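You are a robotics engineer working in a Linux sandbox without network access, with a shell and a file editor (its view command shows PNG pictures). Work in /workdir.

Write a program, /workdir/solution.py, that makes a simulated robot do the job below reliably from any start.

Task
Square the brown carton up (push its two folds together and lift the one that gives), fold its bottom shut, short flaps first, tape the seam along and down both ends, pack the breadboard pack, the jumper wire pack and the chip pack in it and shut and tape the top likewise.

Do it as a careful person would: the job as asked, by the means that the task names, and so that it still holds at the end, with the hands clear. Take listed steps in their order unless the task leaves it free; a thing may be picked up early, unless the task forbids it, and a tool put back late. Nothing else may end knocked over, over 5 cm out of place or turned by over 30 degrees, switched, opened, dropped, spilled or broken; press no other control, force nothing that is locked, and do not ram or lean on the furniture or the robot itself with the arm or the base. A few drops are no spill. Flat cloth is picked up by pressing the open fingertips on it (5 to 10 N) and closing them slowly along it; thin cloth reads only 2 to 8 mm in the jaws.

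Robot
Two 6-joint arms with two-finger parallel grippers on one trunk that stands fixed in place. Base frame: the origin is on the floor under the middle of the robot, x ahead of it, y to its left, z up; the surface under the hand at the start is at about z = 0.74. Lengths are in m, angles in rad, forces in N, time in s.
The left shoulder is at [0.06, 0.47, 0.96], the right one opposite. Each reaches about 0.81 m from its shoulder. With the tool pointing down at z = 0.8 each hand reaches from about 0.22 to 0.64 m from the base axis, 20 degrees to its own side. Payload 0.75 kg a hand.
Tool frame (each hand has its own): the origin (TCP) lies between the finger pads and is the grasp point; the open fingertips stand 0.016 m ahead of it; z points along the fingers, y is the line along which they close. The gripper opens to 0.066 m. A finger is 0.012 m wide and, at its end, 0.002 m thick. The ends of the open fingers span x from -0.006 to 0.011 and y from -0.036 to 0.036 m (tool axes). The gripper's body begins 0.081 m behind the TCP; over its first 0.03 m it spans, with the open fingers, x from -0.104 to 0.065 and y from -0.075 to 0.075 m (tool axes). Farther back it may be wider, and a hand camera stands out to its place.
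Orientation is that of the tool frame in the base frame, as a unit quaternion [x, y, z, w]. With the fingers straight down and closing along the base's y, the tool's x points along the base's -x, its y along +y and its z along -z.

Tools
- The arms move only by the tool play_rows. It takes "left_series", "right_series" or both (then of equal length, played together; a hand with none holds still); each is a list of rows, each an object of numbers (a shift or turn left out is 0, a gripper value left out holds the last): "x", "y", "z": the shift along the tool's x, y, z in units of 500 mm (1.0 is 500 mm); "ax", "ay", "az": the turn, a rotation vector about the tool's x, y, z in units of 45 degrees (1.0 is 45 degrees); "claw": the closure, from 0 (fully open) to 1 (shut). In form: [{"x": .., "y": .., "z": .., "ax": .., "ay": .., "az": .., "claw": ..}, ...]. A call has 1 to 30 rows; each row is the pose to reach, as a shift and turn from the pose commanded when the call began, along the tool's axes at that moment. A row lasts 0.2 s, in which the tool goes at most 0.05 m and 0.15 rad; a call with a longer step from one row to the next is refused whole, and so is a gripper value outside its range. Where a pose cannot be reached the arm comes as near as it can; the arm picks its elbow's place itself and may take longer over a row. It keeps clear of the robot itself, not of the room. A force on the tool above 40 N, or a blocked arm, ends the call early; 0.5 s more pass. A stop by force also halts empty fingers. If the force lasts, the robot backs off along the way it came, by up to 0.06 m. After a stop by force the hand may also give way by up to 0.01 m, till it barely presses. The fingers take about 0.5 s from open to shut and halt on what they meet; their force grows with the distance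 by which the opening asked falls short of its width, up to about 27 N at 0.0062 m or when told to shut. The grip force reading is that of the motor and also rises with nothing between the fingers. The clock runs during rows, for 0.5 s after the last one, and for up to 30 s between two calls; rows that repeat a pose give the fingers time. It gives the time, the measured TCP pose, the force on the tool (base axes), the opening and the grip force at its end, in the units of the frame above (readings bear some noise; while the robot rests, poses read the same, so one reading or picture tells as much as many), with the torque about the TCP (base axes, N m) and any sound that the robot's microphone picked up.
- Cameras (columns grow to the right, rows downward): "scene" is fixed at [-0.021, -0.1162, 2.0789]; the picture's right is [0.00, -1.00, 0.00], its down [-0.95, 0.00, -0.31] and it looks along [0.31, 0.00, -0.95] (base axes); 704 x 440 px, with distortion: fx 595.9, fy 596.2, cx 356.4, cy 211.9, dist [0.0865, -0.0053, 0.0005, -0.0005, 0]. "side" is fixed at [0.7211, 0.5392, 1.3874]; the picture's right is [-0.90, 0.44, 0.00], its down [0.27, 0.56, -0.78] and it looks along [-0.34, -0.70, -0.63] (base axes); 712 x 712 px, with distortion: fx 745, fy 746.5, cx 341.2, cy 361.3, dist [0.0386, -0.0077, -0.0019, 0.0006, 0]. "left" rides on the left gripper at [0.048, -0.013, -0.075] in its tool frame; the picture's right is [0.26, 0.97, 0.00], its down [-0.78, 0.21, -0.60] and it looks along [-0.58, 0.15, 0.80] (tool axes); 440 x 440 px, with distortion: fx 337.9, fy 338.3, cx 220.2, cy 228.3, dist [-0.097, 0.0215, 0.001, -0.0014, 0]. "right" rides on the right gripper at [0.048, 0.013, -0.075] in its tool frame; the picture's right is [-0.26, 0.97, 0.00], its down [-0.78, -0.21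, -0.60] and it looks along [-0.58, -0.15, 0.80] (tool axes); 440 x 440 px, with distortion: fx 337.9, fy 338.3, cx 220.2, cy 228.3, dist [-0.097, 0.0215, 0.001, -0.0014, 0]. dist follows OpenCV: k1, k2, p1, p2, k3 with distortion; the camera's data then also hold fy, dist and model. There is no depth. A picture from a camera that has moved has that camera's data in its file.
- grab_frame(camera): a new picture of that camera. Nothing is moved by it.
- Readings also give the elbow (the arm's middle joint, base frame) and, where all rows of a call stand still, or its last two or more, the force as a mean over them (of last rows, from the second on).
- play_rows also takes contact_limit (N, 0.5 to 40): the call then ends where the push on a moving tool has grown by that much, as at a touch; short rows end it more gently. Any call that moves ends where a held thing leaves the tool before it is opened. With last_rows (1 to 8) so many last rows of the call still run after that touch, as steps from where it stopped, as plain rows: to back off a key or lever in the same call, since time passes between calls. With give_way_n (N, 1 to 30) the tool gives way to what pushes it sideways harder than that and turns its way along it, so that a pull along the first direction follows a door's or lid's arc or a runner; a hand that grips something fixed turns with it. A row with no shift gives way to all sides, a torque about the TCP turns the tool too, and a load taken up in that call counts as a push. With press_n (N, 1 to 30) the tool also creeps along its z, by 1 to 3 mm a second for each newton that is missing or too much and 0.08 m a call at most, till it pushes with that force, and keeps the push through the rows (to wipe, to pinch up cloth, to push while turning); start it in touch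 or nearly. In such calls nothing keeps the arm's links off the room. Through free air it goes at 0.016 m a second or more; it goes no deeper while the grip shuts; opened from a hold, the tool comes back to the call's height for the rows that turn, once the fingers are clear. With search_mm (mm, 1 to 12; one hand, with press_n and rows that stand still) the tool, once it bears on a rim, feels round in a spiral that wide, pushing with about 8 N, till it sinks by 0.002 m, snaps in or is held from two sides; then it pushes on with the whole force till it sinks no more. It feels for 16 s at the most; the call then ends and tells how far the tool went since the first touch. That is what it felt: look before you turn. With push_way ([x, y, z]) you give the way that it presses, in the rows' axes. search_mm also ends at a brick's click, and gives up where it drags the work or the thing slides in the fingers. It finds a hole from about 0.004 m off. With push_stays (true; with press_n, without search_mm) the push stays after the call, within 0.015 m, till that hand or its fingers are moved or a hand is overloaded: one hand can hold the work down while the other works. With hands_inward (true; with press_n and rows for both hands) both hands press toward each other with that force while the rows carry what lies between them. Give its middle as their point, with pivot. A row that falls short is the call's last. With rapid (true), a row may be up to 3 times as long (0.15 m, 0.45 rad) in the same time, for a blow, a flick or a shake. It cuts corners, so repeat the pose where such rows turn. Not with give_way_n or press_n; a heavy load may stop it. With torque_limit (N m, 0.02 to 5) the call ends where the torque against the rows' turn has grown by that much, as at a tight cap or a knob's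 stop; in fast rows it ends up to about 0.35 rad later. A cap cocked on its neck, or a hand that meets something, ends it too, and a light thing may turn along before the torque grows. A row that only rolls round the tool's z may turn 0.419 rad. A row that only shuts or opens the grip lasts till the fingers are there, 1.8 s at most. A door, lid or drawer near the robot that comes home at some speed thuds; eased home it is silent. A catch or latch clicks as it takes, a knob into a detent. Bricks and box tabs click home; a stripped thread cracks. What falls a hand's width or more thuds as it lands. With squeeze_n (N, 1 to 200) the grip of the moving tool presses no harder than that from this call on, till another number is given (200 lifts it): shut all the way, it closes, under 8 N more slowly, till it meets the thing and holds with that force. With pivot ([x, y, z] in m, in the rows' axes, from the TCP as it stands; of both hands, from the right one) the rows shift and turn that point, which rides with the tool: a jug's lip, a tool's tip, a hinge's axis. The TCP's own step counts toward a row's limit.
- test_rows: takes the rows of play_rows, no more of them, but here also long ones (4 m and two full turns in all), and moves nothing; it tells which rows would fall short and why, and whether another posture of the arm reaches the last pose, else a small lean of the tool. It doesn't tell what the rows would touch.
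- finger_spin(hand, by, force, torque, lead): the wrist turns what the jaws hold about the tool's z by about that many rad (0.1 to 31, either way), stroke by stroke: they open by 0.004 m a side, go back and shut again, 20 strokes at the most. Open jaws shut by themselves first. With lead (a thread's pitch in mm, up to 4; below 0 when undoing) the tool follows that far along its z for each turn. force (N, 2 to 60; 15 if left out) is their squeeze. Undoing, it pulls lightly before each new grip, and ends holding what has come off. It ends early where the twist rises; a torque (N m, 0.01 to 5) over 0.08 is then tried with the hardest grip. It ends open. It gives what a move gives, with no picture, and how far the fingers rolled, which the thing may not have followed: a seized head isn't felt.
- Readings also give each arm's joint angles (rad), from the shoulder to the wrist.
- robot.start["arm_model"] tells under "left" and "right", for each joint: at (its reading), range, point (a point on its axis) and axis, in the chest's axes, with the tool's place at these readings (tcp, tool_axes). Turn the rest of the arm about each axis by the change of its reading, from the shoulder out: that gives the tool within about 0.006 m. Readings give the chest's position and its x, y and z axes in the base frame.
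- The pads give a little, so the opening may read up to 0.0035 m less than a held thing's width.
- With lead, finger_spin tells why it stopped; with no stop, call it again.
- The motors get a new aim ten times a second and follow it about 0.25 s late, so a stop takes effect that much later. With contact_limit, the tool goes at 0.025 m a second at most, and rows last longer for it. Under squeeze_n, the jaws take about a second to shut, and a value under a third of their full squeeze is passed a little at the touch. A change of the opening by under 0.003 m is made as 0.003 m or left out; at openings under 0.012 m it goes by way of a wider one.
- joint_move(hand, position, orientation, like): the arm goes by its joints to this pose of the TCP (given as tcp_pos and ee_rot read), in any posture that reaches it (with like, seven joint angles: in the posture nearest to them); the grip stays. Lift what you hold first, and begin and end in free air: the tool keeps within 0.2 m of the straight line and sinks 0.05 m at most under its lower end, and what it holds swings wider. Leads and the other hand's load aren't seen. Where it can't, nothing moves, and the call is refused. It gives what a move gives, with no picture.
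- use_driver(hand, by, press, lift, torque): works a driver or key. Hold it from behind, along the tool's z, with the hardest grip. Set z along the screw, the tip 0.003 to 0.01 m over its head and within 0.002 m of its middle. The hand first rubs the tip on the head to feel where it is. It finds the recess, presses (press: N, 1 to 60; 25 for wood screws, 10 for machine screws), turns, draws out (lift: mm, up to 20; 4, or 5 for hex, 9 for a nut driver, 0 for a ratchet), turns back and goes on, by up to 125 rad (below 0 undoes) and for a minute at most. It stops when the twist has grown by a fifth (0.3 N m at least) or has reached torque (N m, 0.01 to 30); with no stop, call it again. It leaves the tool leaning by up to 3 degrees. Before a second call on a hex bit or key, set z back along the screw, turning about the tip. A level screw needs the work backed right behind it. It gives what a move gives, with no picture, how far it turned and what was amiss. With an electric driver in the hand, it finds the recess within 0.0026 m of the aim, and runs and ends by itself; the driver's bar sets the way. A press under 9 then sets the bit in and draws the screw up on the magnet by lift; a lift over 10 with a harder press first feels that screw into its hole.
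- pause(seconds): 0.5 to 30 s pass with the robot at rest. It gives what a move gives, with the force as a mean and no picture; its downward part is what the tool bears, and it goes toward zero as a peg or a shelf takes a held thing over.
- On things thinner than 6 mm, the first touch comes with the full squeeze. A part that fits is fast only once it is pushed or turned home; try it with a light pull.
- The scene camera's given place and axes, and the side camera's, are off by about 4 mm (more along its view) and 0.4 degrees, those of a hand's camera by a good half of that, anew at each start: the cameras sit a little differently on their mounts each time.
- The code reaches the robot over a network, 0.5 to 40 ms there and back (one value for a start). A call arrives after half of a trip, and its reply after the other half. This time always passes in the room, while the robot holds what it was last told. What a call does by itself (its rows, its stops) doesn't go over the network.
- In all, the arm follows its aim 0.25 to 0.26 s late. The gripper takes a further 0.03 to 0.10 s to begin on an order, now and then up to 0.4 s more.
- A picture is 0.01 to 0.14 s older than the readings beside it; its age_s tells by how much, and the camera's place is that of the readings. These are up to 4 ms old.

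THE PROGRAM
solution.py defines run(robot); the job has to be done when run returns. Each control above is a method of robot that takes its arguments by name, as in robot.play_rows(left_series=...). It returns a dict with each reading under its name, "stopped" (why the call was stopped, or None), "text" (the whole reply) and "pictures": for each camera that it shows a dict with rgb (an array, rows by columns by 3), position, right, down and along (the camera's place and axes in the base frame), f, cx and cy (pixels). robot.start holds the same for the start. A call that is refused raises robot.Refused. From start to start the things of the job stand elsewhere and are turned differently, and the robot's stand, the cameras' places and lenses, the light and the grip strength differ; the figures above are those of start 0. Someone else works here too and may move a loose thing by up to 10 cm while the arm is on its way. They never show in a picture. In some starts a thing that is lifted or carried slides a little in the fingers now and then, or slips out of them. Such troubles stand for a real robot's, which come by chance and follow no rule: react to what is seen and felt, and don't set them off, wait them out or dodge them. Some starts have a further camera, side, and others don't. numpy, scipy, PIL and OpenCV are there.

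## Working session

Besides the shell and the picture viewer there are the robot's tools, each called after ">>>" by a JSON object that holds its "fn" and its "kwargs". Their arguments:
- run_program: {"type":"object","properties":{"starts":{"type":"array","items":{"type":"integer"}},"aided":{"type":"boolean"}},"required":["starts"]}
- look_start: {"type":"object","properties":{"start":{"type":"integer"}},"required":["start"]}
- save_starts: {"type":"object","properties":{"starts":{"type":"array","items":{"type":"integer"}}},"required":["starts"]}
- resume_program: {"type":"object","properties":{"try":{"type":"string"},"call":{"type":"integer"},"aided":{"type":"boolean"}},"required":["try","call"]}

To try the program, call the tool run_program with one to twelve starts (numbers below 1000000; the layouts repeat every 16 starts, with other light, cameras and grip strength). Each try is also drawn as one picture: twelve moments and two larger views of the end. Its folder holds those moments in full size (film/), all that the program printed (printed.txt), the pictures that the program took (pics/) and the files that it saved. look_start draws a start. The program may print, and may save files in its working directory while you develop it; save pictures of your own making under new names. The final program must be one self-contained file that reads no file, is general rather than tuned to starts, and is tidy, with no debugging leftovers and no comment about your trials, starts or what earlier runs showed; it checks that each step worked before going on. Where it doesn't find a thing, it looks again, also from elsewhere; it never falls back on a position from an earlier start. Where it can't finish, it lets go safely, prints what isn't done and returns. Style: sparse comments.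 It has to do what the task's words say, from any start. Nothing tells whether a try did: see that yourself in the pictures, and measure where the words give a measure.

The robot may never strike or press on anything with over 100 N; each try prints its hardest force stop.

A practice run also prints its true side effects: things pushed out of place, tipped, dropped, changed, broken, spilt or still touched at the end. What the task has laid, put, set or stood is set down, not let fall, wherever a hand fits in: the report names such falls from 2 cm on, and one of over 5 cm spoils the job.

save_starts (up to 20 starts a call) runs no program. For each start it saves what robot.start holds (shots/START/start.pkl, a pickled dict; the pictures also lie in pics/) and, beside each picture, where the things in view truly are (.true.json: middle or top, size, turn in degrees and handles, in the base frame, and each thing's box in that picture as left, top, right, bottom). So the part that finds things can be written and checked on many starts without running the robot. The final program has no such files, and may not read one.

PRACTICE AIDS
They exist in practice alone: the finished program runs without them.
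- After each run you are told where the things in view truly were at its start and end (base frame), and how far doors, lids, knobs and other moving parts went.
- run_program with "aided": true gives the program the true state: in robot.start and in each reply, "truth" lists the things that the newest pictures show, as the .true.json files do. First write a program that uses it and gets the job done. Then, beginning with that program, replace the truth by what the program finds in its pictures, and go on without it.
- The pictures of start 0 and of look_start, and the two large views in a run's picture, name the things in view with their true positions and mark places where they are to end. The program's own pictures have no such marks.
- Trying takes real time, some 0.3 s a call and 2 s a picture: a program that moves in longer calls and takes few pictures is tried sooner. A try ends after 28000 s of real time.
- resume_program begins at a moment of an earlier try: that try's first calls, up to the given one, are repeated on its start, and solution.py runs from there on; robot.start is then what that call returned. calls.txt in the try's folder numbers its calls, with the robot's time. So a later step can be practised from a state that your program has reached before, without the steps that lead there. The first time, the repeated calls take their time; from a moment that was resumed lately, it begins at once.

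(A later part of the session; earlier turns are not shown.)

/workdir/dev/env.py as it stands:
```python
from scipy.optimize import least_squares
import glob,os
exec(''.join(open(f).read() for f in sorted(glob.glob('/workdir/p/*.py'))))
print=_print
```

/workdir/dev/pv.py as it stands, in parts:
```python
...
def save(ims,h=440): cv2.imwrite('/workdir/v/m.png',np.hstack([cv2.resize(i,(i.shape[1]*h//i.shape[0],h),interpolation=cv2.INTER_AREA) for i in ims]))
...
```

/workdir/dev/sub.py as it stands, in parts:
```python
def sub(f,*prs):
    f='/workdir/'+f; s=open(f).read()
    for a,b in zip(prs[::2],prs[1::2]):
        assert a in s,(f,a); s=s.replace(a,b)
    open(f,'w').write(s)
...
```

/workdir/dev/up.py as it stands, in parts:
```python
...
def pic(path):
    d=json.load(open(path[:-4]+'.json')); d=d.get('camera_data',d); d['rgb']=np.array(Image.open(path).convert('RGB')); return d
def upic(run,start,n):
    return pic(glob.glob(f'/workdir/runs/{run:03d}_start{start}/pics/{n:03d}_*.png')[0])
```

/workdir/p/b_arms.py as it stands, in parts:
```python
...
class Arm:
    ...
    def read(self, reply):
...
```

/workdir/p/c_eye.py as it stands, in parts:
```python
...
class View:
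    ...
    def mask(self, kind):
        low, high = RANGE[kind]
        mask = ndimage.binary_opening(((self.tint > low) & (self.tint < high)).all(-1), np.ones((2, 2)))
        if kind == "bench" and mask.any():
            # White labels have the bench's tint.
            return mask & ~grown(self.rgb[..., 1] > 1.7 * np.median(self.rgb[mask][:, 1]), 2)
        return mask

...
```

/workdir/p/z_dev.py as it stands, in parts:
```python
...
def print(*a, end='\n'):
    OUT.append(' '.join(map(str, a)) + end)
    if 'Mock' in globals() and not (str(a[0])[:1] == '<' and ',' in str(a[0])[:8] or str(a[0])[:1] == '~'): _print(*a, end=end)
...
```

```bash
cd /workdir && ls runs/112_start93/ runs/112_start93/pics | tail -40; cat p/c_eye.py; cat p/q_job.py
```

```text
012_left.json
012_left.png
015_left.json
015_left.png
017_left.json
017_left.png
020_left.json
020_left.png
022_left.json
022_left.png
025_left.json
025_left.png
029_right.json
029_right.png
031_right.json
031_right.png
034_right.json
034_right.png
036_right.json
036_right.png
038_right.json
038_right.png
041_right.json
041_right.png
043_right.json
043_right.png
046_right.json
046_right.png
048_right.json
048_right.png
050_scene.json
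050_scene.png
053_scene.json
053_scene.png
055_left.json
055_left.png
057_left.json
057_left.png
060_left.json
060_left.png


# Seeing: things are told by their tint (log red/green, log blue/green) and placed by their outline against the table

TINT = {"table": V(-0.24, -0.28), "bench": V(-0.04, 0.07), "card": V(0.27, -0.45), "roll": V(0.45, -0.9),
        "red": V(0.8, -0.25), "blue": V(-0.4, 0.35), "green": V(-0.7, -0.6)}
RANGE = {"table": ((-0.42, -0.45), (-0.1, -0.12)), "bench": ((-0.15, -0.04), (0.04, 0.19)),
         "card": ((0.17, -0.7), (0.42, -0.33)), "roll": ((0.33, -2), (0.75, -0.74)),
         "red": ((0.7, -0.6), (3, 0.2)), "blue": ((-2, 0.24), (-0.2, 2)), "green": ((-3, -2), (-0.55, -0.42))}
CUBE = np.array([[a, b, c] for a in (-0.5, 0.5) for b in (-0.5, 0.5) for c in (-0.5, 0.5)])
CELL, BLEED = 0.002, 0.3
GRID = np.dstack(np.meshgrid(np.arange(0.12, 0.78, CELL), np.arange(-0.7, 0.7, CELL), indexing="ij"))
ON_TABLE, ON_BENCH = np.abs(GRID[..., 1] + 0.04) < 0.28, (GRID[..., 1] > 0.22) & (GRID[..., 0] < 0.53)


def grown(mask, n):
    return cv2.dilate(mask.astype(np.uint8), cv2.getStructuringElement(cv2.MORPH_ELLIPSE, (2 * n + 1, 2 * n + 1))) > 0


class View:
    def __init__(self, picture, cast=None):
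        self.p = V(*picture["position"])
        self.R = Rot.from_matrix(np.column_stack([picture[k] for k in ("right", "down", "along")])).as_matrix()
        self.f = picture["f"]
        self.K = np.array([[self.f, 0, picture["cx"]], [0, picture.get("fy", self.f), picture["cy"]], [0, 0, 1]])
        self.dist = V(*picture.get("dist", [0] * 5))
        self.rgb = cv2.GaussianBlur(np.asarray(picture["rgb"], np.float32), (0, 0), 0.7) + 4
        self.tint = np.log(self.rgb[..., ::2] / self.rgb[..., 1:2])
        cast = self.likely_cast() if cast is None else cast
        self.tint -= cast
        table = self.mask("table")
        more = np.median(self.tint[table], 0) - TINT["table"] if table.mean() > 0.08 else 0.0
        self.tint, self.cast = self.tint - more, cast + more

    def likely_cast(self):
        """The colour cast under which most of the table's area looks like table or card."""
        spots = GRID[ON_TABLE & (np.abs(GRID[..., 0] - 0.42) < 0.2)][::13]
        pixels = self.pixels(np.c_[spots, np.full(len(spots), TABLE)]).astype(int)[:, ::-1]
        tints = KDTree(self.tint[tuple(pixels[((pixels >= 0) & (pixels < self.tint.shape[:2])).all(1)].T)])
        casts = np.array(list(product(np.arange(-0.4, 0.41, 0.02), repeat=2)))
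        table, card = (tints.query_ball_point(casts + TINT[kind], 0.07, return_length=True) for kind in ("table", "card"))
        return casts[np.argmax(np.sqrt(table) + np.sqrt(card))]

    def moved(self, R, shift):
        """The same picture, with the camera turned about its middle and shifted."""
        view = copy.copy(self)
        view.R, view.p = R @ self.R, self.p + shift
        return view

    def mask(self, kind):
        low, high = RANGE[kind]
        mask = ndimage.binary_opening(((self.tint > low) & (self.tint < high)).all(-1), np.ones((2, 2)))
        if kind == "bench" and mask.any():
            # White labels have the bench's tint.
            return mask & ~grown(self.rgb[..., 1] > 1.7 * np.median(self.rgb[mask][:, 1]), 2)
        return mask

    def ideal(self, pixels):
        """Pixels as directions (x, y, 1) in the camera's axes."""
        if not len(pixels):
            return np.zeros((0, 2))
        return cv2.undistortPoints(np.asarray(pixels, float).reshape(-1, 1, 2), self.K, self.dist).reshape(-1, 2)

    def flat(self, points):
        local = (points - self.p) @ self.R
        return local[..., :2] / np.maximum(local[..., 2:], 0.02)

    def pixels(self, points):
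        xy = self.flat(points)
        r2 = np.minimum((xy ** 2).sum(-1, keepdims=True), 1.5)
        return xy * (1 + self.dist[0] * r2 + self.dist[1] * r2 ** 2) * np.diag(self.K)[:2] + self.K[:2, 2]

    def plan(self, kind, z):
        """The mask of this kind on the grid, as if all lay at the height z."""
        pixels = self.pixels(np.dstack([GRID, np.full(GRID.shape[:2], z)])).astype(np.float32)
        return cv2.remap(self.mask(kind).astype(np.uint8), pixels, None, cv2.INTER_NEAREST) > 0

    def outline(self, kind, ground="table"):
        way = TINT[kind] - TINT[ground]
        level = (self.tint - TINT[ground]) @ way / (way @ way) - 0.5
        both = grown(self.mask(kind), 2) & grown(self.mask(ground), 2)
        found = []
        for dx, dy in ((1, 0), (0, 1)):
            ahead = np.roll(level, (-dy, -dx), (0, 1))
            y, x = np.nonzero((both & (level * ahead < 0))[:-1, :-1])
            part = level[y, x] / (level[y, x] - ahead[y, x])
            found.append(np.c_[x + dx * part, y + dy * part])
        return self.ideal(np.vstack(found))

    def gaps(self, outline, parts):
        """How far, in pixels, each point of an outline lies outside a model made of convex parts."""
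        gaps = np.full(len(outline), 9.0)
        for corners in self.flat(parts):
            hull = corners[cv2.convexHull(corners.astype(np.float32), returnPoints=False)[:, 0]]
            sides = np.roll(hull, -1, 0) - hull
            normals = sides[:, ::-1] * (1, -1) / (np.hypot(*sides.T)[:, None] + 1e-12)
            gaps = np.minimum(gaps, (normals @ outline.T - (normals * hull).sum(1)[:, None]).max(0))
        return gaps * self.f - BLEED

    def traced(self, corners, outline):
        """The share of a convex part's edge along which the outline runs."""
        hull = cv2.convexHull(self.flat(corners).astype(np.float32))[:, 0]
        sides = np.roll(hull, -1, 0) - hull
        edge = np.vstack([p + side * np.linspace(0, 1, 1 + min(int(np.hypot(*side) * self.f / 2), 300), False)[:, None]
                          for p, side in zip(hull, sides)])
        shown = (np.abs(edge * self.f) < self.K[:2, 2]).all(1).mean()
        near = max(2 / self.f, 0.002 / np.linalg.norm(corners.mean(0) - self.p))
        return (KDTree(outline).query(edge)[0] < near).mean() / max(shown, 0.7) if len(outline) else 0.0

    def fills(self, corners, kind):
        """Whether this kind covers much of a convex part, and ends with it."""
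        inside = np.zeros(self.tint.shape[:2], np.uint8)
        cv2.fillConvexPoly(inside, cv2.convexHull(np.round(self.pixels(corners)).astype(np.int32)), 1)
        mask, n = self.mask(kind), max(2, round(inside.sum() ** 0.5 / 12))
        rim = grown(inside, 3 * n) & ~grown(inside, n)
        return inside.any() and mask[inside > 0].mean() > 0.15 and mask[rim].mean() < 0.05


def blobs(mask, join=0):
    """The grid points of each patch in a mask, the largest first."""
    labels, n = ndimage.label(grown(mask, join))
    return sorted((GRID[(labels == k + 1) & mask] for k in range(n)), key=len, reverse=True)


def rectangle(points):
    """The middle, the sides and the long side's turn of the smallest rectangle round the points."""
    middle, sides, angle = cv2.minAreaRect(points.astype(np.float32))
    return V(*middle), V(max(sides), min(sides)), angle + 90 * (sides[0] < sides[1])


def wrapped(angle, period=180):
    return (angle + period / 2) % period - period / 2


def sightings(views, model, gate, ground="table"):
    """For each view and kind, the outline within `gate` metres of the model's."""
    found = []
    for k, view in enumerate(views):
        for kind, parts in model.items():
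            outline = view.outline(kind, ground)
            near = np.abs(view.gaps(outline, parts)) < gate * view.f / np.linalg.norm(parts.mean((0, 1)) - view.p)
            found.append((k, kind, outline[near][::1 + near.sum() // 300]))
    return found


def misfit(views, seen, model):
    return np.concatenate([views[k].gaps(outline, model[kind]) for k, kind, outline in seen])


def fitted(views, model, start, doubt, gate=0.02, ground="table"):
    """The values that make the model's outline fit the views, and how many points agree."""
    seen = sightings(views, model(*start), gate, ground)
    values = solve(lambda x: misfit(views, seen, model(*x)), V(*start), V(*doubt))
    return values, int((np.abs(misfit(views, seen, model(*values))) < 1.5).sum())


def block(middle, axes, size):
    return middle + CUBE * size @ axes.T


def solve(errors, start, doubt, scales=(12, 6, 3, 2, 1, 1, 1)):
    """A robust fit. errors(x) gives pixels; doubt is how far each value may be from its start."""
    x, ones = np.zeros(len(start)), np.eye(len(start))
    for scale in scales:
        e = errors(start + x * doubt)
        slopes = np.array([errors(start + (x + 0.002 * one) * doubt) - e for one in ones]) / 0.002
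        step = np.zeros(len(x))
        for _ in range(4):
            weighed = slopes * 0.2 / (scale ** 2 + (e + step @ slopes) ** 2)
            step = -np.linalg.solve(weighed @ slopes.T + ones, weighed @ e + x)
        x += step
    return start + x * doubt


# The things

LONG, SHORT, HIGH, FLAP, BOARD = 0.2, 0.14, 0.101, 0.07, 0.0037
SLOT = 0.004


def carton(middle, axes, shear=90, bottom=(0, 0, 0, 0), top=(0, 0, 0, 0)):
    """Its twelve panels. axes: from bottom to top, along the long walls, from the front wall to the back one.
    Flap angles go front, right, back, left."""
    slant = SHORT * V(0, -cos(shear), sin(shear)) / 2
    corners = [Y * LONG / 2 - slant, -Y * LONG / 2 - slant, -Y * LONG / 2 + slant, Y * LONG / 2 + slant]
    parts = []
    for k in range(4):
        side = corners[(k + 1) % 4] - corners[k]
        width, along = np.linalg.norm(side), unit(side)
        out = V(0, -along[2], along[1])
        centre = corners[k] + side / 2 + out * BOARD / 2
        parts.append(block(centre, np.array([X, along, out]).T, (HIGH, width, BOARD)))
        for end, angle in ((-X, bottom[k]), (X, top[k])):
            way, face = end * cos(angle) - out * sin(angle), out * cos(angle) + end * sin(angle)
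            hinge = centre + end * (HIGH / 2 + 0.001 - BOARD * (k % 2))
            parts.append(block(hinge + way * FLAP / 2, np.array([way, along, face]).T, (FLAP, width - 2 * SLOT, BOARD)))
    return middle + np.array(parts) @ axes.T


def lying(x, y, yaw, shear=2.2):
    """The carton on its front wall, whose middle is at x, y."""
    W = Rz(yaw)
    return {"card": carton(V(x, y, TABLE + BOARD) + W @ V(0, -cos(shear), sin(shear)) * SHORT / 2, W, shear)}


PACKS = {"breadboard pack": ("blue", V(0.092, 0.057, 0.02)), "jumper wire pack": ("red", V(0.086, 0.044, 0.026)),
         "chip pack": ("green", V(0.064, 0.042, 0.024))}


class Pack:
    """A pack as it lies: its middle, its turn, and its length, width and height."""

    def __init__(self, name, middle, yaw, size):
        self.name, self.middle, self.yaw, self.size = name, middle, yaw, size
        self.ground = middle[2] - size[2] / 2

    def depth(self, points):
        """How far the points are inside it."""
        return (self.size / 2 - np.abs((points - self.middle) @ Rz(self.yaw))).min(-1)


def disc(x, y, radius):
    """A round part of the gun that is as wide as the tape."""
    return np.array([V(x + radius * cos(a), y + radius * sin(a), z) for a in range(0, 360, 10) for z in (0.005, 0.054)])


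NOSE, ROLLER_RADIUS = V(0.104, -0.0597, 0.029), 0.0125
GUN_TAPE = np.array([disc(0, 0, 0.054), np.r_[disc(*NOSE[:2], ROLLER_RADIUS)[:-2], disc(0, 0, 0.054)[8:10]]])


class Gun:
    """The tape gun at rest: the place c of its roll and the way its nose points.
    tilt is 0 if it lies right, 180 if it lies the wrong way up, and 90 or -90 if it stands on edge."""
    HEIGHT_AND_PITCH = {0: (0.0295, 0), 180: (0.0295, 0), 90: (0.059, -7), -90: (0.054, -21)}

    def __init__(self, x, y, yaw, tilt=0):
        self.c, self.yaw, self.tilt, self.W = V(x, y, TABLE), yaw, tilt, Rz(yaw)
        self.on_edge = tilt % 180 == 90

    def model(self):
        height, pitch = self.HEIGHT_AND_PITCH[self.tilt]
        axes = self.W @ Ry(pitch) @ Rx(self.tilt)
        roll = np.vstack(GUN_TAPE) if self.tilt == -90 else GUN_TAPE[0]
        parts = {"roll": roll, "red": block(V(-0.1243, -0.0258, 0.0295), np.eye(3), (0.128, 0.021, 0.028))}
        return {kind: self.c + UP * height + (part[None] - UP * 0.0295) @ axes.T for kind, part in parts.items()}

    def refitted(self, views, doubt=0.01):
        pose, agree = fitted(views, lambda *pose: Gun(*pose, self.tilt).model(), (*self.c[:2], self.yaw), (doubt, doubt, 500 * doubt))
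        return Gun(*pose, self.tilt), agree

    def grip(self, back=0.0843, pitch=-38, lean=0, spin=0):
        """The TCP's pose on the handle."""
        return self.c + self.W @ V(-back, -0.027 * cos(self.tilt), 0.026), self.W @ Rx(lean) @ Ry(pitch) @ DOWN @ Rz(spin)

    def apart(self, other):
        return np.linalg.norm(other.c - self.c), wrapped(other.yaw - self.yaw, 360)

    def near(self, other):
        far, turned = self.apart(other)
        return far < 0.02 and abs(turned) < 10

    def toward(self, other, part):
        """On the way to the other pose, the shift comes before the turn."""
        yaw = self.yaw + self.apart(other)[1] * part ** 2
        start, end = (gun.c - gun.W[:, 0] * 0.037 for gun in (self, other))
        x, y, _ = start + (end - start) * part * (2 - part) + Rz(yaw)[:, 0] * 0.037
        return Gun(x, y, yaw, self.tilt)


# The job

class Job(Taping):
    def retreat(self, hands=HANDS):
        """Draw the hands back from the work, and lay down what they still carry."""
        loaded = {h: holds() for h, holds in (("right", self.holds_gun), ("left", self.holds_pack)) if h in hands}
        for h in loaded:
            a = self.arm[h]
            a.relax()
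            a.R = a.axes
            with suppress(Trouble):
                if not loaded[h] and 0.001 < a.width < 0.06:
                    self.go({h: (None, None, max(0.0, 0.6 - a.width / 0.066))}, hold=3)
                self.go({h: (a.at + 0.045 * (UP if a.R[2, 2] < -0.77 else -a.R[:, 2]),)}, 0.012)
                while a.at[2] < 1.0:
                    self.go({h: (a.at + UP * 0.05,)}, 0.02)
        for h in reversed(loaded):
            a, pose = self.arm[h], GUN_HIGH if h == "right" and loaded[h] else (REST[h], DOWN)
            a.use(np.zeros(3))
            try:
                self.travel(h, a.posture(*pose))
            except self.robot.Refused:
                self.swing({h: pose})
                self.travel(h, a.posture(*pose))
        if loaded.get("left"):
            self.lay_aside()
        if loaded.get("right"):
            self.return_gun()
        self.carried = None
        self.rest(hands)

    def attempt(self, act, *arguments, hands=HANDS):
        try:
            return act(*arguments)
        except (Trouble, self.robot.Refused) as trouble:
            print(f"Trying again: {trouble}.")
        for _ in range(3):
            with suppress(Trouble, self.robot.Refused):
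                return self.retreat(hands)
        raise Trouble("the hands could not be drawn back")

    def until(self, act, done, ends, failure, tries=4):
        """Act on the carton till a look at it shows that done. ends: which way up it may be afterwards."""
        for _ in range(tries):
            self.attempt(act, self.carton)
            self.carton = self.attempt(self.find_carton, ends) or self.find_carton(ends)
            if done(self.carton):
                return
        raise Trouble(failure)

    def prepare(self):
        for h in HANDS:
            self.travel(h, posture(h, REST[h], DOWN))
        self.calibrate()
        self.table_edge = min(-0.62, np.percentile(GRID[self.look().plan("table", TABLE)][:, 1], 0.2))

    def clear_table(self):
        """Set the packs aside on the bench, as the carton needs the table."""
        self.spots = dict(zip(reversed(PACKS), self.bench_spots()))
        self.rest()
        self.things = {name: self.search(name, partial(self.spot_pack, name), ["left"]) for name in PACKS}
        for _ in range(14):
            waiting = [pack for pack in self.things.values() if pack.ground < BENCH - 0.01]
            if not waiting:
                return self.rest()
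            name = min(waiting, key=lambda pack: (self.way_aside(pack) is None, np.linalg.norm(pack.middle - SHOULDER["left"]))).name
            self.attempt(self.set_aside, name)
            self.things[name] = self.find_pack(name)
        raise Trouble("the packs could not be set aside")

    def square_up(self):
        self.carton = None
        self.until(lambda tube: self.square(), lambda tube: tube.shear > 65, ["side"], "the carton does not open", 5)

    def stand_up(self):
        self.until(self.stand, lambda carton: carton.end == "bottom", ["side", "bottom"], "the carton does not stand up")

    def fold(self):
        def fold_short(box):
            self.shift(box.c[0], np.clip(box.c[1], -0.09, 0.02), 0)
            self.fold_short(self.carton)

        self.until(fold_short, lambda box: min(box.flaps[1::2]) > 50, [self.carton.end], "the short flaps do not stay down")

    def seal(self, box):
        """Shut the long flaps, unless tape holds them already, and lay one strip."""
        goal = Box(box.end, *TAPE_AT)
        if box.tape[:8].sum() > (min(box.flaps[::2]) < 70):
            if np.linalg.norm(box.c - goal.c) > 0.02 or abs(box.yaw - goal.yaw) > 4:
                return self.slide(box, goal)
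            self.hold_aside(box)
        else:
            self.fold_long(box, goal)
            self.carton = box = self.examine(goal.c[:2], goal.yaw, [box.end], ["right"])
            if min(box.flaps[::2]) < 70:
                raise Trouble("the long flaps are not held shut")
        holding = self.left.at, self.left.R
        for _ in range(5):
            if self.attempt(self.start_strip, box, hands=["right"]):
                return self.end_strip(box)
            self.hold_down(*holding)
        raise Trouble("the strip could not be begun")

    def close(self):
        self.gun_home, self.creased, self.strips = None, set(), 0
        taped = lambda box: box.tape.all() or self.strips > 3 and np.delete(box.tape, (10, 13)).all()
        self.until(self.seal, taped, [self.carton.end], "the tape does not cover the seam and both ends", 8)
        if not self.carton.tape.all():
            print(f"The {self.carton.end} tape runs only 4 cm down an end.")
        for _ in range(3):
            if self.attempt(self.lay_out_gun, self.gun_home, self.gun_home.near):
                return self.rest()
        raise Trouble("the tape gun is not back in its place")

    def shift(self, x, y, yaw):
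        end = self.carton.end
        there = lambda box: abs(box.c[1] - y) < 0.02 and abs(box.yaw - yaw) < 7
        if not there(self.carton):
            self.until(lambda box: self.slide(box, Box(end, x, y, yaw)), there, [end], "the carton does not slide")

    def turn_over(self):
        def flip(box):
            self.shift(*TURN_AT, 0)
            self.flip(self.carton)

        self.until(flip, lambda box: box.end == "top", ["top", "bottom"], "the carton does not turn over")

    def load(self):
        self.shift(*LOAD_AT)
        floor = TABLE + 2 * BOARD
        self.things["carton"] = Pack("carton", self.carton.c, self.carton.yaw, V(SHORT + 0.01, LONG + 0.01, 2 * HIGH))
        for name in PACKS:
            self.until(partial(self.stow, name, floor), partial(self.packed, name), ["top"], f"the {name} is not in the carton", 6)
            floor += self.things.pop(name).size[2]


STEPS = (("find the carton", Job.prepare), ("clear the table", Job.clear_table), ("square the carton up", Job.square_up),
         ("stand it bottom up", Job.stand_up), ("fold the short bottom flaps", Job.fold), ("shut and tape the bottom", Job.close),
         ("turn it over", Job.turn_over), ("pack the three packs", Job.load), ("fold the short top flaps", Job.fold),
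         ("shut and tape the top", Job.close))


def run(robot):
    job = Job(robot)
    for k, (_, step) in enumerate(STEPS):
        try:
            step(job)
        except Exception as trouble:
            with suppress(Trouble, robot.Refused):
                job.retreat()
            print(f"Stopped: {trouble}. Not done: {', '.join(what for what, _ in STEPS[k:])}.")
            return
    print("The carton is packed, shut and taped at both ends.")
```

```bash
cd /workdir && cat runs/112_start93/calls.txt | cut -c1-120 | tail -50; cat dev/up.py
```

```text
7 9.6 s grab_frame
8 11.7 s play_rows
9 11.8 s grab_frame
10 13.9 s play_rows
11 14.0 s grab_frame
12 17.4 s play_rows
13 17.4 s grab_frame
14 20.8 s play_rows
15 20.8 s grab_frame
16 24.4 s play_rows
17 24.4 s grab_frame
18 29.0 s play_rows
19 29.0 s grab_frame
20 31.4 s play_rows
21 31.4 s grab_frame
22 34.6 s play_rows
23 37.0 s play_rows
24 37.0 s grab_frame
25 41.8 s play_rows
26 41.8 s grab_frame
27 43.6 s play_rows
28 43.6 s grab_frame
29 45.6 s play_rows
30 45.6 s grab_frame
31 48.0 s play_rows
32 48.0 s grab_frame
33 53.8 s play_rows
34 53.9 s grab_frame
35 56.6 s play_rows
36 56.7 s grab_frame
37 62.6 s play_rows
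38 62.7 s grab_frame
39 65.7 s play_rows
40 65.7 s grab_frame
41 67.5 s play_rows
42 67.5 s grab_frame
43 71.0 s joint_move
44 71.8 s joint_move
45 71.8 s grab_frame
46 73.8 s play_rows
47 73.9 s grab_frame
48 75.5 s play_rows
49 75.5 s grab_frame
50 77.1 s play_rows
51 77.1 s grab_frame
52 78.5 s play_rows
53 79.8 s play_rows
54 82.2 s joint_move
55 83.1 s joint_move
56 83.9 s play_rows
# unaided runs: pic(run,start,n,cam) -> picture dict
import json,glob
exec(open('/workdir/dev/env.py').read())
from PIL import Image
def pic(path):
    d=json.load(open(path[:-4]+'.json')); d=d.get('camera_data',d); d['rgb']=np.array(Image.open(path).convert('RGB')); return d
def upic(run,start,n):
    return pic(glob.glob(f'/workdir/runs/{run:03d}_start{start}/pics/{n:03d}_*.png')[0])
```

```bash
cd /workdir && cat > dev/b93.py <<'E'
exec(open('/workdir/dev/up.py').read())
import sys
for run,st,ns in ((112,93,(55,57,60)),):
    cast=View(upic(run,st,3)).cast
    print('scene cast',cast)
    ims=[]
    for n in ns:
        p=upic(run,st,n)
        for c in (None,):
            v=View(p,c)
            print(n,v.cast, np.median(v.tint[180:260,180:260].reshape(-1,2),0), v.mask('bench').mean(), v.mask('table').mean())
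            ims.append(np.vstack([p['rgb'],np.dstack([v.mask('bench')*255]*3).astype(np.uint8)]))
    Image.fromarray(np.hstack(ims)).save('/workdir/v/b93.png')
E
python3 dev/b93.py; cat p/d_look.py
```

```text
scene cast [-0.0119  0.0001]
55 [-0.24  0.34] [ 0.1522 -0.2517] 5.165289256198347e-05 0.0
57 [0.2623 0.1823] [-0.3497 -0.0924] 0.0 0.30912706611570245
60 [-0.4 -0.4] [0.3111 0.4921] 0.0005888429752066115 5.681818181818182e-05


# Looking for things, and learning the errors of the arms and cameras

REST = {"left": V(0.24, 0.27, 1.06), "right": V(0.24, -0.45, 1.06)}
EYE = V(0.048, 0, -0.075)
SIGHT = unit(V(-0.42, 0, 0.91))
SURVEY = {"left": (V(0.3, 0.1, TABLE), V(0.5, 0.1, TABLE), V(0.4, -0.1, TABLE), V(0.36, 0.42, BENCH)),
          "right": (V(0.4, -0.48, TABLE), V(0.3, -0.3, TABLE), V(0.45, -0.2, TABLE))}
ARM_DOUBT = np.r_[0.02, 0.007, 0.01, 0.06, 0.06, 0.06, [0.003] * 3, [0.004] * 3, [0.002] * 3]


def tour(postures, start, n):
    """n postures that differ much from each other, in a short order."""
    apart = lambda a, b: np.linalg.norm((a - b) * (2, 2, 2, 1, 1, 0.7))
    chosen, way = postures[:1], [start]
    while len(chosen) < min(n, len(postures)):
        chosen.append(max(postures, key=lambda q: min(apart(q, other) for other in chosen)))
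    while chosen:
        way.append(chosen.pop(int(np.argmin([apart(q, way[-1]) for q in chosen]))))
    return way[1:]


class Seeing(Arms):
    def __init__(self, robot):
        super().__init__(robot)
        self.errors = {"left": np.zeros(15), "right": np.zeros(15), "scene": np.zeros(6)}
        self.cast = {camera: View(robot.start["pictures"][camera]).cast for camera in self.errors}

    def rest(self, hands=HANDS):
        for h in hands:
            self.arm[h].use(np.zeros(3))
        self.swing({h: (REST[h], DOWN, 0) for h in hands})

    def raw(self, camera):
        view = View(self.robot.grab_frame(camera=camera)["pictures"][camera], self.cast[camera])
        self.cast[camera] = view.cast
        return camera, view, joints_of(self.reply, camera) if camera in HANDS else None

    @staticmethod
    def base_shift(h, errors):
        """The readings are nearly right with the arm straight ahead."""
        ahead = posture(h, V(0.4, SHOULDER[h][1], 0.85), DOWN)
        return errors[6:9] + fk(h, ahead)[0] - fk(h, ahead + errors[:6])[0]

    def corrected(self, camera, view, q, errors):
        """errors of a hand: joint offsets, base shift, camera turn, camera shift; else turn and shift."""
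        if q is None:
            return view.moved(rv(errors[:3]), errors[3:])
        (p0, R0), (p1, R1) = fk(camera, q), fk(camera, q + errors[:6])
        place = p1 + self.base_shift(camera, errors) + R1 @ (R0.T @ (view.p - p0) + errors[12:])
        return view.moved(R1 @ rv(errors[9:12]) @ R0.T, place - view.p)

    def look(self, camera="scene"):
        return self.corrected(*self.raw(camera), self.errors[camera])

    def vantages(self, h, target, distances=(0.3,)):
        """Postures, in free air, from which the hand's camera sees the target; the upright ones first."""
        a, found = self.arm[h], []
        for tilt, pitch, spin, far in product((10, 25, 40, 55), (0, -20, 20), (0, 40, -40, 80, -80, 120, -120), distances):
            R = Rx(-SIDE[h] * tilt) @ Ry(pitch) @ Rz(-SIDE[h] * spin) @ DOWN
            p = target - R @ (EYE + SIGHT * far)
            q, wrist = a.posture(p, R), p - R[:, 2] * HAND
            if (a.margin(q) > 0.25 and q[4] > 0.35 and abs(q[3]) < 1.7 and 0.2 < p[0] < 0.52 and p[2] > 0.87
                    and min(p[1], wrist[1]) > -0.52 and (R @ SIGHT)[2] < -0.6):
                found.append(q)
        return found

    def peer(self, h, q):
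        self.arm[h].use(np.zeros(3))
        self.swing({h: (*self.arm[h].fk(q), 0)}, hold=2)

    def around(self, middle, u, hands=HANDS, apart=0.03):
        """Views of the carton from its ends and from above."""
        goals = {}
        for h in hands:
            a, target = self.arm[h], middle + SIDE[h] * u * apart
            poses = [a.fk(q) for q in self.vantages(h, target, (0.33,))]
            goals[h] = (*max(poses, key=lambda pose: -pose[1] @ SIGHT @ (SIDE[h] * u + UP), default=(REST[h], DOWN)), 0)
            a.use(np.zeros(3))
        self.swing(goals, hold=2)
        views = [self.look(h) for h in hands]
        self.rest(hands)
        return views + [self.look()]

    def unmoved(self, carton):
        """A last look before the hands touch the carton."""
        view = self.look()
        gaps = np.abs(misfit([view], sightings([view], carton.model(), 0.11), carton.model()))
        if (gaps > 4).sum() > 30 + 0.25 * len(gaps):
            raise Trouble("the carton has been moved")

    def search(self, what, spot, hands=HANDS):
        """spot(view) finds the thing or gives None. Looks from above first, then with the hands."""
        found = spot(self.look())
        for h in hands:
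            if found is not None:
                break
            for target in SURVEY[h]:
                for q in self.vantages(h, target)[:found is None]:
                    self.peer(h, q)
                    found = spot(self.look(h))
                    found = spot(self.look()) if found is None else found
            self.rest([h])
        if found is None:
            raise Unseen(f"the {what} is not to be seen")
        return found

    @staticmethod
    def spot_card(view):
        """The carton's rough place and turn, whichever way it stands."""
        for points in blobs(view.plan("card", 0.83) | view.plan("roll", 0.83), 3)[:1]:
            if len(points) > 3000:
                middle, _, angle = rectangle(points)
                return middle, wrapped(angle - 15, 90) + 15

    @staticmethod
    def spot_flat(view):
        for points in blobs(view.plan("card", TABLE + 0.01), 2)[:1]:
            middle, sides, angle = rectangle(points)
            if np.abs(sides - (0.34, 0.24)).max() < 0.05:
                yaw = wrapped(angle - 90)
                return fitted([view], lying, (*middle + Rz(yaw)[:2, 1] * SHORT / 2, yaw), (0.02, 0.02, 5))[0]

    @staticmethod
    def spot_gun(view):
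        best, found, red = 0.7, None, GRID[view.plan("red", TABLE + 0.04)]
        roll = view.plan("roll", TABLE + 0.05) & (GRID[..., 0] < 0.68)
        for tilt, points in ((tilt, points) for tilt in Gun.HEIGHT_AND_PITCH for points in blobs(roll, 16 if tilt else 2)[:3]):
            if len(points) > (200 if tilt else 700):
                core = points[np.linalg.norm(points - np.median(points, 0), axis=1) < 0.07]
                (x, y), _ = cv2.minEnclosingCircle(core.astype(np.float32))
                back = 0.025 * (tilt == -90)
                guesses = [Gun(x - back * cos(yaw), y - back * sin(yaw), yaw, tilt) for yaw in range(-180, 180, 5)]
                covered = lambda gun: (np.abs((red - gun.grip(0.125)[0][:2]) @ gun.W[:2, :2]) < (0.06, 0.015)).all(1).sum()
                gun = max(guesses, key=covered).refitted([view], 0.02)[0]
                shares = [view.traced(parts[0], view.outline(kind)) for kind, parts in gun.model().items()]
                if min(shares) > 0.2 and sum(shares) > best:
                    best, found = sum(shares), gun
        return found

    @staticmethod
    def spot_roll(view):
        """However the gun has come to rest: a point on the line of sight to its roll, that line, and the way to its handle."""
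        z = TABLE + 0.06
        roll, red = view.plan("roll", z), view.plan("red", z) & (GRID[..., 1] < 0.1)
        bulk = ndimage.gaussian_filter((roll | red) * 1.0, 12) * (grown(red, 30) & grown(roll, 20))
        if bulk.max() > 0.35:
            middle = V(*GRID[bulk == bulk.max()][0], z)
            return middle, unit(middle - view.p), unit(V(*GRID[red].mean(0), z) - middle)

    @staticmethod
    def spot_pack(name, view):
        kind, size = PACKS[name]
        best, found, grounds = 0.4, None, (("table", TABLE, ON_TABLE), ("bench", BENCH, ON_BENCH))
        for (ground, z, area), (join, gate) in product(grounds, ((7, 0.03), (1, 0.012))):
            outline = view.outline(kind, ground)
            for points in blobs(view.plan(kind, z + size[2]) & area, join)[:4]:
                middle, sides, yaw = rectangle(points)
                for lie, start in product((size, size[[0, 2, 1]], size[[1, 2, 0]]), (yaw, yaw + 90)):
                    if len(points) < 60 or sides[0] > size[0] + 0.05 or best > (0.8 if lie is size else 0.6):
                        break
                    model = lambda x, y, turn: {kind: block(V(x, y, z + lie[2] / 2), Rz(turn), lie)[None]}
                    pose = fitted([view], model, (*middle, start), (0.015, 0.015, 20), gate, ground)[0]
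                    (x, y, turn), _ = fitted([view], model, pose, (0.005, 0.005, 5), 0.005, ground)
                    corners = model(x, y, turn)[kind][0]
                    score = view.traced(corners, outline) * (1 if lie is size else 0.8)
                    if score > best and view.fills(corners, kind):
                        best, found = score, Pack(name, V(x, y, z + lie[2] / 2), turn, lie)
        return found

    def calibrate(self):
        """Both hands look at the flat carton from many sides; what makes all views agree is the errors."""
        for _ in range(3):
            flat = self.search("flat carton", self.spot_flat)
            middle = V(*flat[:2], TABLE) - Rz(flat[2])[:, 1] * SHORT / 2
            shots = []
            for h in HANDS:
                for q in tour(self.vantages(h, middle + SIDE[h] * Y * 0.05, (0.23, 0.31)), self.arm[h].q, 9):
                    self.peer(h, q)
                    shots.append(self.raw(h))
                self.rest([h])
            shots.append(self.raw("scene"))
            again = self.spot_flat(self.corrected(*shots[-1], self.errors["scene"]))
            if again is None or np.abs((again - flat) / (0.004, 0.004, 1)).max() > 1:
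                continue
            parts = lambda x: {"left": x[3:18], "right": x[18:33], "scene": x[33:]}
            views = lambda x: [self.corrected(*shot, parts(x)[shot[0]]) for shot in shots]
            x, doubt = np.r_[flat, np.zeros(36)], np.r_[0.02, 0.02, 3, ARM_DOUBT, ARM_DOUBT, [0.007] * 3, [0.005] * 3]
            seen = sightings(views(x), lying(*flat), 0.06)
            x = solve(lambda x: misfit(views(x), seen, lying(*x[:3])), x, doubt, (40, 30, 20, 12, 6, 3, 2, 1, 1, 1))
            good = (np.abs(misfit(views(x), seen, lying(*x[:3]))) < 1.5).mean()
            if good > 0.7:
                self.errors = parts(x)
                for h, a in self.arm.items():
                    a.offsets, a.base = self.errors[h][:6], self.base_shift(h, self.errors[h])
                    a.read(self.reply)
                    self.travel(h, a.posture(REST[h], DOWN))
                return
        raise Trouble("the cameras do not agree on where the carton is")
```

```bash
cd /workdir && cat > dev/b93.py <<'E'
exec(open('/workdir/dev/up.py').read())
import sys
run,st=112,93
files=sorted(glob.glob(f'/workdir/runs/{run}_start{st}/pics/*_left.png'))
cast=None; ims=[]
for f in files:
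    p=pic(f); v=View(p,cast); cast=v.cast
    print(f[-12:],v.cast.round(3), np.median(v.tint[180:260,180:260].reshape(-1,2),0).round(3), 'bench %.2f table %.2f'%(v.mask('bench').mean(), v.mask('table').mean()))
    if f in files[-3:]:
        ims.append(np.vstack([p['rgb'],np.dstack([v.mask('bench')*255]*3).astype(np.uint8)]))
Image.fromarray(np.hstack(ims)).save('/workdir/v/b93.png')
E
python3 dev/b93.py
```

```text
000_left.png [-0.4 -0.4] [0.32  0.483] bench 0.00 table 0.00
005_left.png [-0.4 -0.4] [ 0.638 -0.044] bench 0.00 table 0.00
008_left.png [-0.4 -0.4] [ 0.634 -0.033] bench 0.00 table 0.00
010_left.png [-0.4 -0.4] [ 0.634 -0.031] bench 0.00 table 0.00
012_left.png [-0.4 -0.4] [ 0.633 -0.028] bench 0.00 table 0.00
015_left.png [-0.4 -0.4] [ 0.642 -0.05 ] bench 0.00 table 0.00
017_left.png [-0.4 -0.4] [ 0.639 -0.041] bench 0.00 table 0.00
020_left.png [-0.4 -0.4] [ 0.639 -0.038] bench 0.00 table 0.00
022_left.png [-0.4 -0.4] [ 0.635 -0.035] bench 0.00 table 0.00
025_left.png [-0.4 -0.4] [ 0.644 -0.055] bench 0.00 table 0.00
055_left.png [-0.4 -0.4] [0.312 0.488] bench 0.00 table 0.00
057_left.png [-0.4 -0.4] [0.313 0.49 ] bench 0.00 table 0.00
060_left.png [-0.4 -0.4] [0.311 0.492] bench 0.00 table 0.00
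```

```bash
cd /workdir && cat > dev/casts.py <<'E'
exec(open('/workdir/dev/up.py').read())
import sys
for d in sorted(glob.glob('/workdir/runs/112_start*')+glob.glob('/workdir/runs/107_start*')):
    if not os.path.isdir(d): continue
    for h in ('left','right'):
        files=sorted(glob.glob(f'{d}/pics/*_{h}.png'))[:10]
        cast=None; own=[]; tr=[]
        for f in files:
            p=pic(f); v=View(p,cast); cast=v.cast; tr.append(cast); own.append(View(p).cast)
        own=np.array(own); med=np.median(own[1:],0)
        print(d[-12:],h,'tracked',tr[-1].round(2),'median own',med.round(2),'dev',np.abs(own-med).max(1).round(2))
E
sed -i 's/^import sys/import sys,os/' dev/casts.py; time python3 dev/casts.py
```

```text
/107_start80 left tracked [0.03 0.01] median own [0.03 0.01] dev [0.01 0.02 0.01 0.   0.   0.02 0.02 0.01 0.01 0.01]
/107_start80 right tracked [0.05 0.01] median own [ 0.03 -0.01] dev [0.01 0.01 0.02 0.   0.01 0.01 0.03 0.02 0.01 0.02]
/107_start81 left tracked [-0.    0.02] median own [-0.    0.03] dev [0.01 0.   0.   0.   0.   0.01 0.01 0.03 0.   0.  ]
/107_start81 right tracked [-0.01  0.01] median own [-0.01  0.01] dev [0.01 0.   0.01 0.02 0.01 0.01 0.   0.02 0.03 0.  ]
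/107_start82 left tracked [-0.03  0.09] median own [-0.03  0.09] dev [0.01 0.   0.01 0.01 0.01 0.   0.01 0.   0.   0.  ]
/107_start82 right tracked [-0.01  0.08] median own [-0.02  0.07] dev [0.01 0.   0.01 0.   0.   0.01 0.01 0.   0.02 0.01]
/107_start83 left tracked [0.03 0.02] median own [0.02 0.02] dev [0.01 0.   0.01 0.01 0.   0.01 0.   0.   0.   0.01]
/107_start83 right tracked [ 0.03 -0.01] median own [ 0.04 -0.  ] dev [0.01 0.   0.   0.01 0.01 0.02 0.02 0.01 0.02 0.01]
/107_start84 left tracked [-0.02  0.01] median own [-0.03 -0.  ] dev [0.01 0.01 0.   0.01 0.01 0.01 0.   0.   0.01 0.02]
/107_start84 right tracked [ 0.01 -0.01] median own [-0.01 -0.03] dev [0.01 0.   0.01 0.01 0.   0.02 0.02 0.   0.02 0.03]
/107_start85 left tracked [-0.01 -0.01] median own [-0.01 -0.01] dev [0.01 0.   0.01 0.02 0.01 0.   0.01 0.   0.   0.  ]
/107_start85 right tracked [ 0. -0.] median own [ 0.01 -0.  ] dev [0.01 0.01 0.02 0.   0.03 0.   0.01 0.01 0.03 0.01]
/107_start86 left tracked [-0.04  0.07] median own [-0.04  0.07] dev [0.01 0.01 0.01 0.   0.01 0.02 0.01 0.   0.01 0.01]
/107_start86 right tracked [-0.03  0.03] median own [-0.02  0.02] dev [0.01 0.   0.   0.02 0.03 0.02 0.   0.02 0.02 0.01]
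/107_start87 left tracked [-0.06  0.03] median own [-0.05  0.03] dev [0.01 0.   0.   0.01 0.02 0.   0.   0.03 0.03 0.01]
/107_start87 right tracked [-0.    0.02] median own [-0.01  0.01] dev [0.01 0.   0.   0.01 0.02 0.01 0.   0.   0.02 0.01]
/107_start88 left tracked [-0.02  0.02] median own [-0.02  0.02] dev [0.01 0.   0.01 0.   0.   0.01 0.   0.   0.03 0.  ]
/107_start88 right tracked [0.02 0.05] median own [-0.01  0.03] dev [0.02 0.   0.   0.01 0.   0.02 0.02 0.   0.02 0.02]
/107_start89 left tracked [-0.05 -0.03] median own [-0.03 -0.02] dev [0.01 0.   0.01 0.01 0.01 0.   0.01 0.   0.03 0.02]
/107_start89 right tracked [ 0.01 -0.03] median own [ 0.01 -0.02] dev [0.02 0.01 0.01 0.01 0.01 0.02 0.02 0.02 0.   0.01]
112_start100 left tracked [-0.08  0.12] median own [-0.1   0.11] dev [0.01 0.   0.   0.   0.   0.01 0.01 0.   0.01 0.02]
112_start100 right tracked [0.04 0.07] median own [0.01 0.05] dev [0.02 0.   0.01 0.01 0.   0.02 0.02 0.   0.01 0.02]
112_start103 left tracked [-0.04 -0.04] median own [-0.03 -0.04] dev [0.01 0.   0.   0.01 0.02 0.   0.   0.04 0.03 0.01]
112_start103 right tracked [0.01 0.02] median own [-0.01  0.01] dev [0.01 0.   0.   0.01 0.   0.01 0.01 0.   0.03 0.01]
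/112_start90 left tracked [-0.01 -0.01] median own [-0.01 -0.01] dev [0.01 0.   0.01 0.01 0.   0.   0.   0.   0.02 0.  ]
/112_start90 right tracked [ 0.02 -0.02] median own [ 0.02 -0.02] dev [0.01 0.   0.01 0.01 0.01 0.02 0.03 0.03 0.01 0.  ]
/112_start91 left tracked [ 0.02 -0.02] median own [ 0.02 -0.02] dev [0.01 0.   0.   0.   0.01 0.01 0.   0.01 0.03 0.  ]
/112_start91 right tracked [ 0.06 -0.02] median own [ 0.06 -0.02] dev [0.03 0.02 0.01 0.01 0.01 0.01 0.   0.   0.01 0.01]
/112_start92 left tracked [-0.04  0.05] median own [-0.03  0.06] dev [0.01 0.   0.01 0.   0.02 0.02 0.   0.   0.   0.01]
/112_start92 right tracked [0.   0.04] median own [0.01 0.04] dev [0.02 0.01 0.02 0.01 0.   0.01 0.01 0.02 0.01 0.01]
/112_start93 left tracked [-0.4 -0.4] median own [-0.04  0.03] dev [0.43 0.   0.01 0.02 0.03 0.   0.01 0.   0.01 0.  ]
/112_start93 right tracked [0.   0.02] median own [0.01 0.03] dev [0.02 0.01 0.   0.   0.01 0.01 0.02 0.01 0.   0.01]
/112_start94 left tracked [-0.01  0.03] median own [-0.03  0.01] dev [0.   0.   0.01 0.01 0.01 0.01 0.01 0.01 0.   0.02]
/112_start94 right tracked [-0.01  0.07] median own [-0.02  0.05] dev [0.01 0.   0.01 0.01 0.01 0.02 0.02 0.02 0.   0.02]
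/112_start95 left tracked [-0.05  0.03] median own [-0.05  0.03] dev [0.01 0.   0.   0.   0.01 0.   0.01 0.02 0.   0.  ]
/112_start95 right tracked [0.   0.04] median own [-0.01  0.02] dev [0.01 0.01 0.01 0.   0.01 0.   0.   0.02 0.01 0.01]
/112_start96 left tracked [ 0.02 -0.02] median own [ 0.02 -0.02] dev [0.01 0.02 0.01 0.   0.   0.02 0.02 0.01 0.01 0.  ]
/112_start96 right tracked [ 0.04 -0.05] median own [ 0.04 -0.05] dev [0.02 0.01 0.01 0.01 0.02 0.01 0.   0.   0.02 0.  ]
/112_start97 left tracked [-0.06  0.  ] median own [-0.06  0.  ] dev [0.01 0.   0.   0.02 0.01 0.01 0.   0.   0.   0.  ]
/112_start97 right tracked [ 0.04 -0.03] median own [ 0.02 -0.05] dev [0.02 0.01 0.   0.01 0.01 0.02 0.01 0.01 0.02 0.02]
/112_start98 left tracked [ 0.02 -0.01] median own [ 0.02 -0.01] dev [0.02 0.   0.   0.   0.01 0.   0.   0.   0.01 0.  ]
/112_start98 right tracked [0.09 0.01] median own [ 0.07 -0.01] dev [0.01 0.   0.01 0.01 0.   0.01 0.01 0.01 0.   0.02]
/112_start99 left tracked [ 0.01 -0.01] median own [ 0.   -0.01] dev [0.01 0.   0.01 0.01 0.   0.01 0.   0.   0.01 0.01]
/112_start99 right tracked [-0. -0.] median own [0.   0.01] dev [0.01 0.   0.02 0.01 0.01 0.02 0.01 0.01 0.   0.01]
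real	0m14.086s
user	0m13.835s
sys	0m0.136s
```

View /workdir/runs/112_start93/pics/000_left.png

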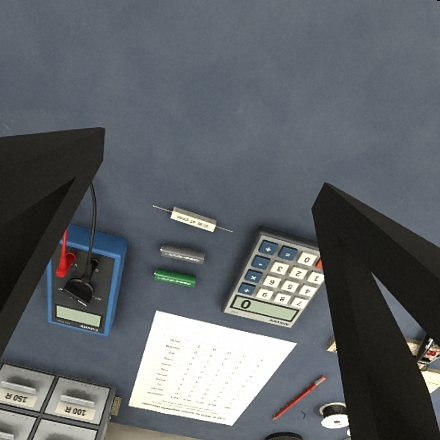

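```bash
cd /workdir && python3 - <<'E'
exec(open('dev/sub.py').read())
sub('p/d_look.py','''        self.cast = {camera: View(robot.start["pictures"][camera]).cast for camera in self.errors}
''','''        self.cast = dict.fromkeys(self.errors)
''')
E
ls runs/112_start103 runs/112_start103/film; grep -v "play_rows$" runs/112_start103/calls.txt | cut -c1-160 | tail -70; ls runs/112_start103/pics | grep png | tr '\n' ' '; cat mk; cat dev/x5.py; cat dev/x6.py
```

```text
runs/112_start103:
calls.txt
film
film.png
pics
printed.txt
solution.py

runs/112_start103/film:
00_0s.png
01_84s.png
02_149s.png
03_202s.png
04_272s.png
05_299s.png
06_329s.png
07_344s.png
08_424s.png
09_436s.png
10_476s.png
11_510s.png
207 262.8 s grab_frame
209 267.6 s grab_frame
210 267.6 s grab_frame
213 271.7 s grab_frame
214 271.8 s grab_frame
216 273.9 s grab_frame
217 274.0 s grab_frame
219 276.0 s grab_frame
220 276.0 s grab_frame
224 281.8 s joint_move
225 282.7 s joint_move
227 283.4 s grab_frame
229 288.0 s grab_frame
230 288.1 s grab_frame
232 292.2 s grab_frame
233 292.5 s grab_frame
235 294.5 s grab_frame
236 294.5 s grab_frame
238 296.7 s grab_frame
239 296.8 s grab_frame
241 298.9 s grab_frame
242 299.0 s grab_frame
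244 303.8 s grab_frame
245 303.8 s grab_frame
248 308.0 s grab_frame
249 308.1 s grab_frame
251 310.3 s grab_frame
252 310.3 s grab_frame
254 312.3 s grab_frame
255 312.3 s grab_frame
259 318.1 s joint_move
260 319.0 s joint_move
262 319.7 s grab_frame
264 324.3 s grab_frame
265 324.4 s grab_frame
267 328.5 s grab_frame
268 328.8 s grab_frame
270 330.8 s grab_frame
271 330.8 s grab_frame
273 333.0 s grab_frame
274 333.1 s grab_frame
276 335.2 s grab_frame
277 335.3 s grab_frame
279 340.1 s grab_frame
280 340.1 s grab_frame
283 344.2 s grab_frame
284 344.3 s grab_frame
286 346.5 s grab_frame
287 346.5 s grab_frame
289 348.5 s grab_frame
299 364.5 s grab_frame
308 378.9 s grab_frame
310 381.9 s grab_frame
355 424.3 s joint_move
356 426.1 s joint_move
358 427.3 s grab_frame
360 431.9 s grab_frame
361 431.9 s grab_frame
363 436.2 s grab_frame
364 436.5 s grab_frame
373 448.2 s grab_frame
375 451.1 s grab_frame
420 493.2 s joint_move
421 494.8 s joint_move
423 496.0 s grab_frame
425 500.7 s grab_frame
426 500.7 s grab_frame
428 504.9 s grab_frame
431 508.7 s joint_move
432 509.6 s joint_move
000_left.png 000_right.png 000_scene.png 000_side.png 003_scene.png 005_left.png 008_left.png 010_left.png 012_left.png 015_left.png 017_left.png 020_left.png 022_left.png 026_left.png 030_right.png 033_right.png 035_right.png 038_right.png 040_right.png 043_right.png 045_right.png 049_right.png 051_right.png 054_scene.png 057_scene.png 059_left.png 061_left.png 064_left.png 066_scene.png 067_scene.png 068_scene.png 070_left.png 085_left.png 088_left.png 106_left.png 109_left.png 127_left.png 130_scene.png 132_left.png 150_left.png 152_scene.png 162_scene.png 164_scene.png 218_scene.png 220_left.png 221_right.png 223_scene.png 224_scene.png 226_left.png 227_scene.png 229_left.png 230_scene.png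 232_left.png 233_scene.png 235_left.png 236_scene.png 239_right.png 240_scene.png 242_right.png 243_scene.png 245_right.png 246_scene.png 253_scene.png 255_left.png 256_right.png 258_scene.png 259_scene.png 261_left.png 262_scene.png 264_left.png 265_scene.png 267_left.png 268_scene.png 270_left.png 271_scene.png 274_right.png 275_scene.png 277_right.png 278_scene.png 280_right.png 281_scene.png 288_scene.png 290_left.png 291_right.png 293_scene.png 294_scene.png 296_left.png 297_scene.png 299_left.png 300_scene.png 302_left.png 303_scene.png 305_left.png 306_scene.png 309_right.png 310_scene.png 312_right.png 313_scene.png 315_right.png 325_scene.png 334_scene.png 336_scene.png 386_scene.png 388_left.png 389_right.png 391_scene.png 392_scene.png 401_scene.png 403_scene.png 452_scene.png 454_left.png 455_right.png 457_scene.png #!/usr/bin/env python3
# mk EXPERIMENT.py [RUN MARK [AS]]: build a dev solution.py, optionally resuming at a mark of a run
import sys,glob,pickle,base64,zlib
a=sys.argv[1:]; res=None
if len(a)>1:
    exec(open('/workdir/dev/rp.py').read()); R=rp(a[1]); n,st=pickle.load(open(R+'/marks.pkl','rb'))[a[2]]
    res=(a[-1],n,base64.b64encode(zlib.compress(st)).decode()); print('resume',R.split('/')[-1],n)
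s=''.join(open(f).read() for f in sorted(glob.glob('/workdir/p/*.py')))+f'RESUME={res!r}\n'+open(a[0]).read()
open('/workdir/solution.py','w').write(s)
UNTIL='close2'
def run(robot): devrun(robot,STAGES[:[n for n,f in STAGES].index(UNTIL)+1])
UNTIL='flip'
def run(robot): devrun(robot,STAGES[:[n for n,f in STAGES].index(UNTIL)+1])
```

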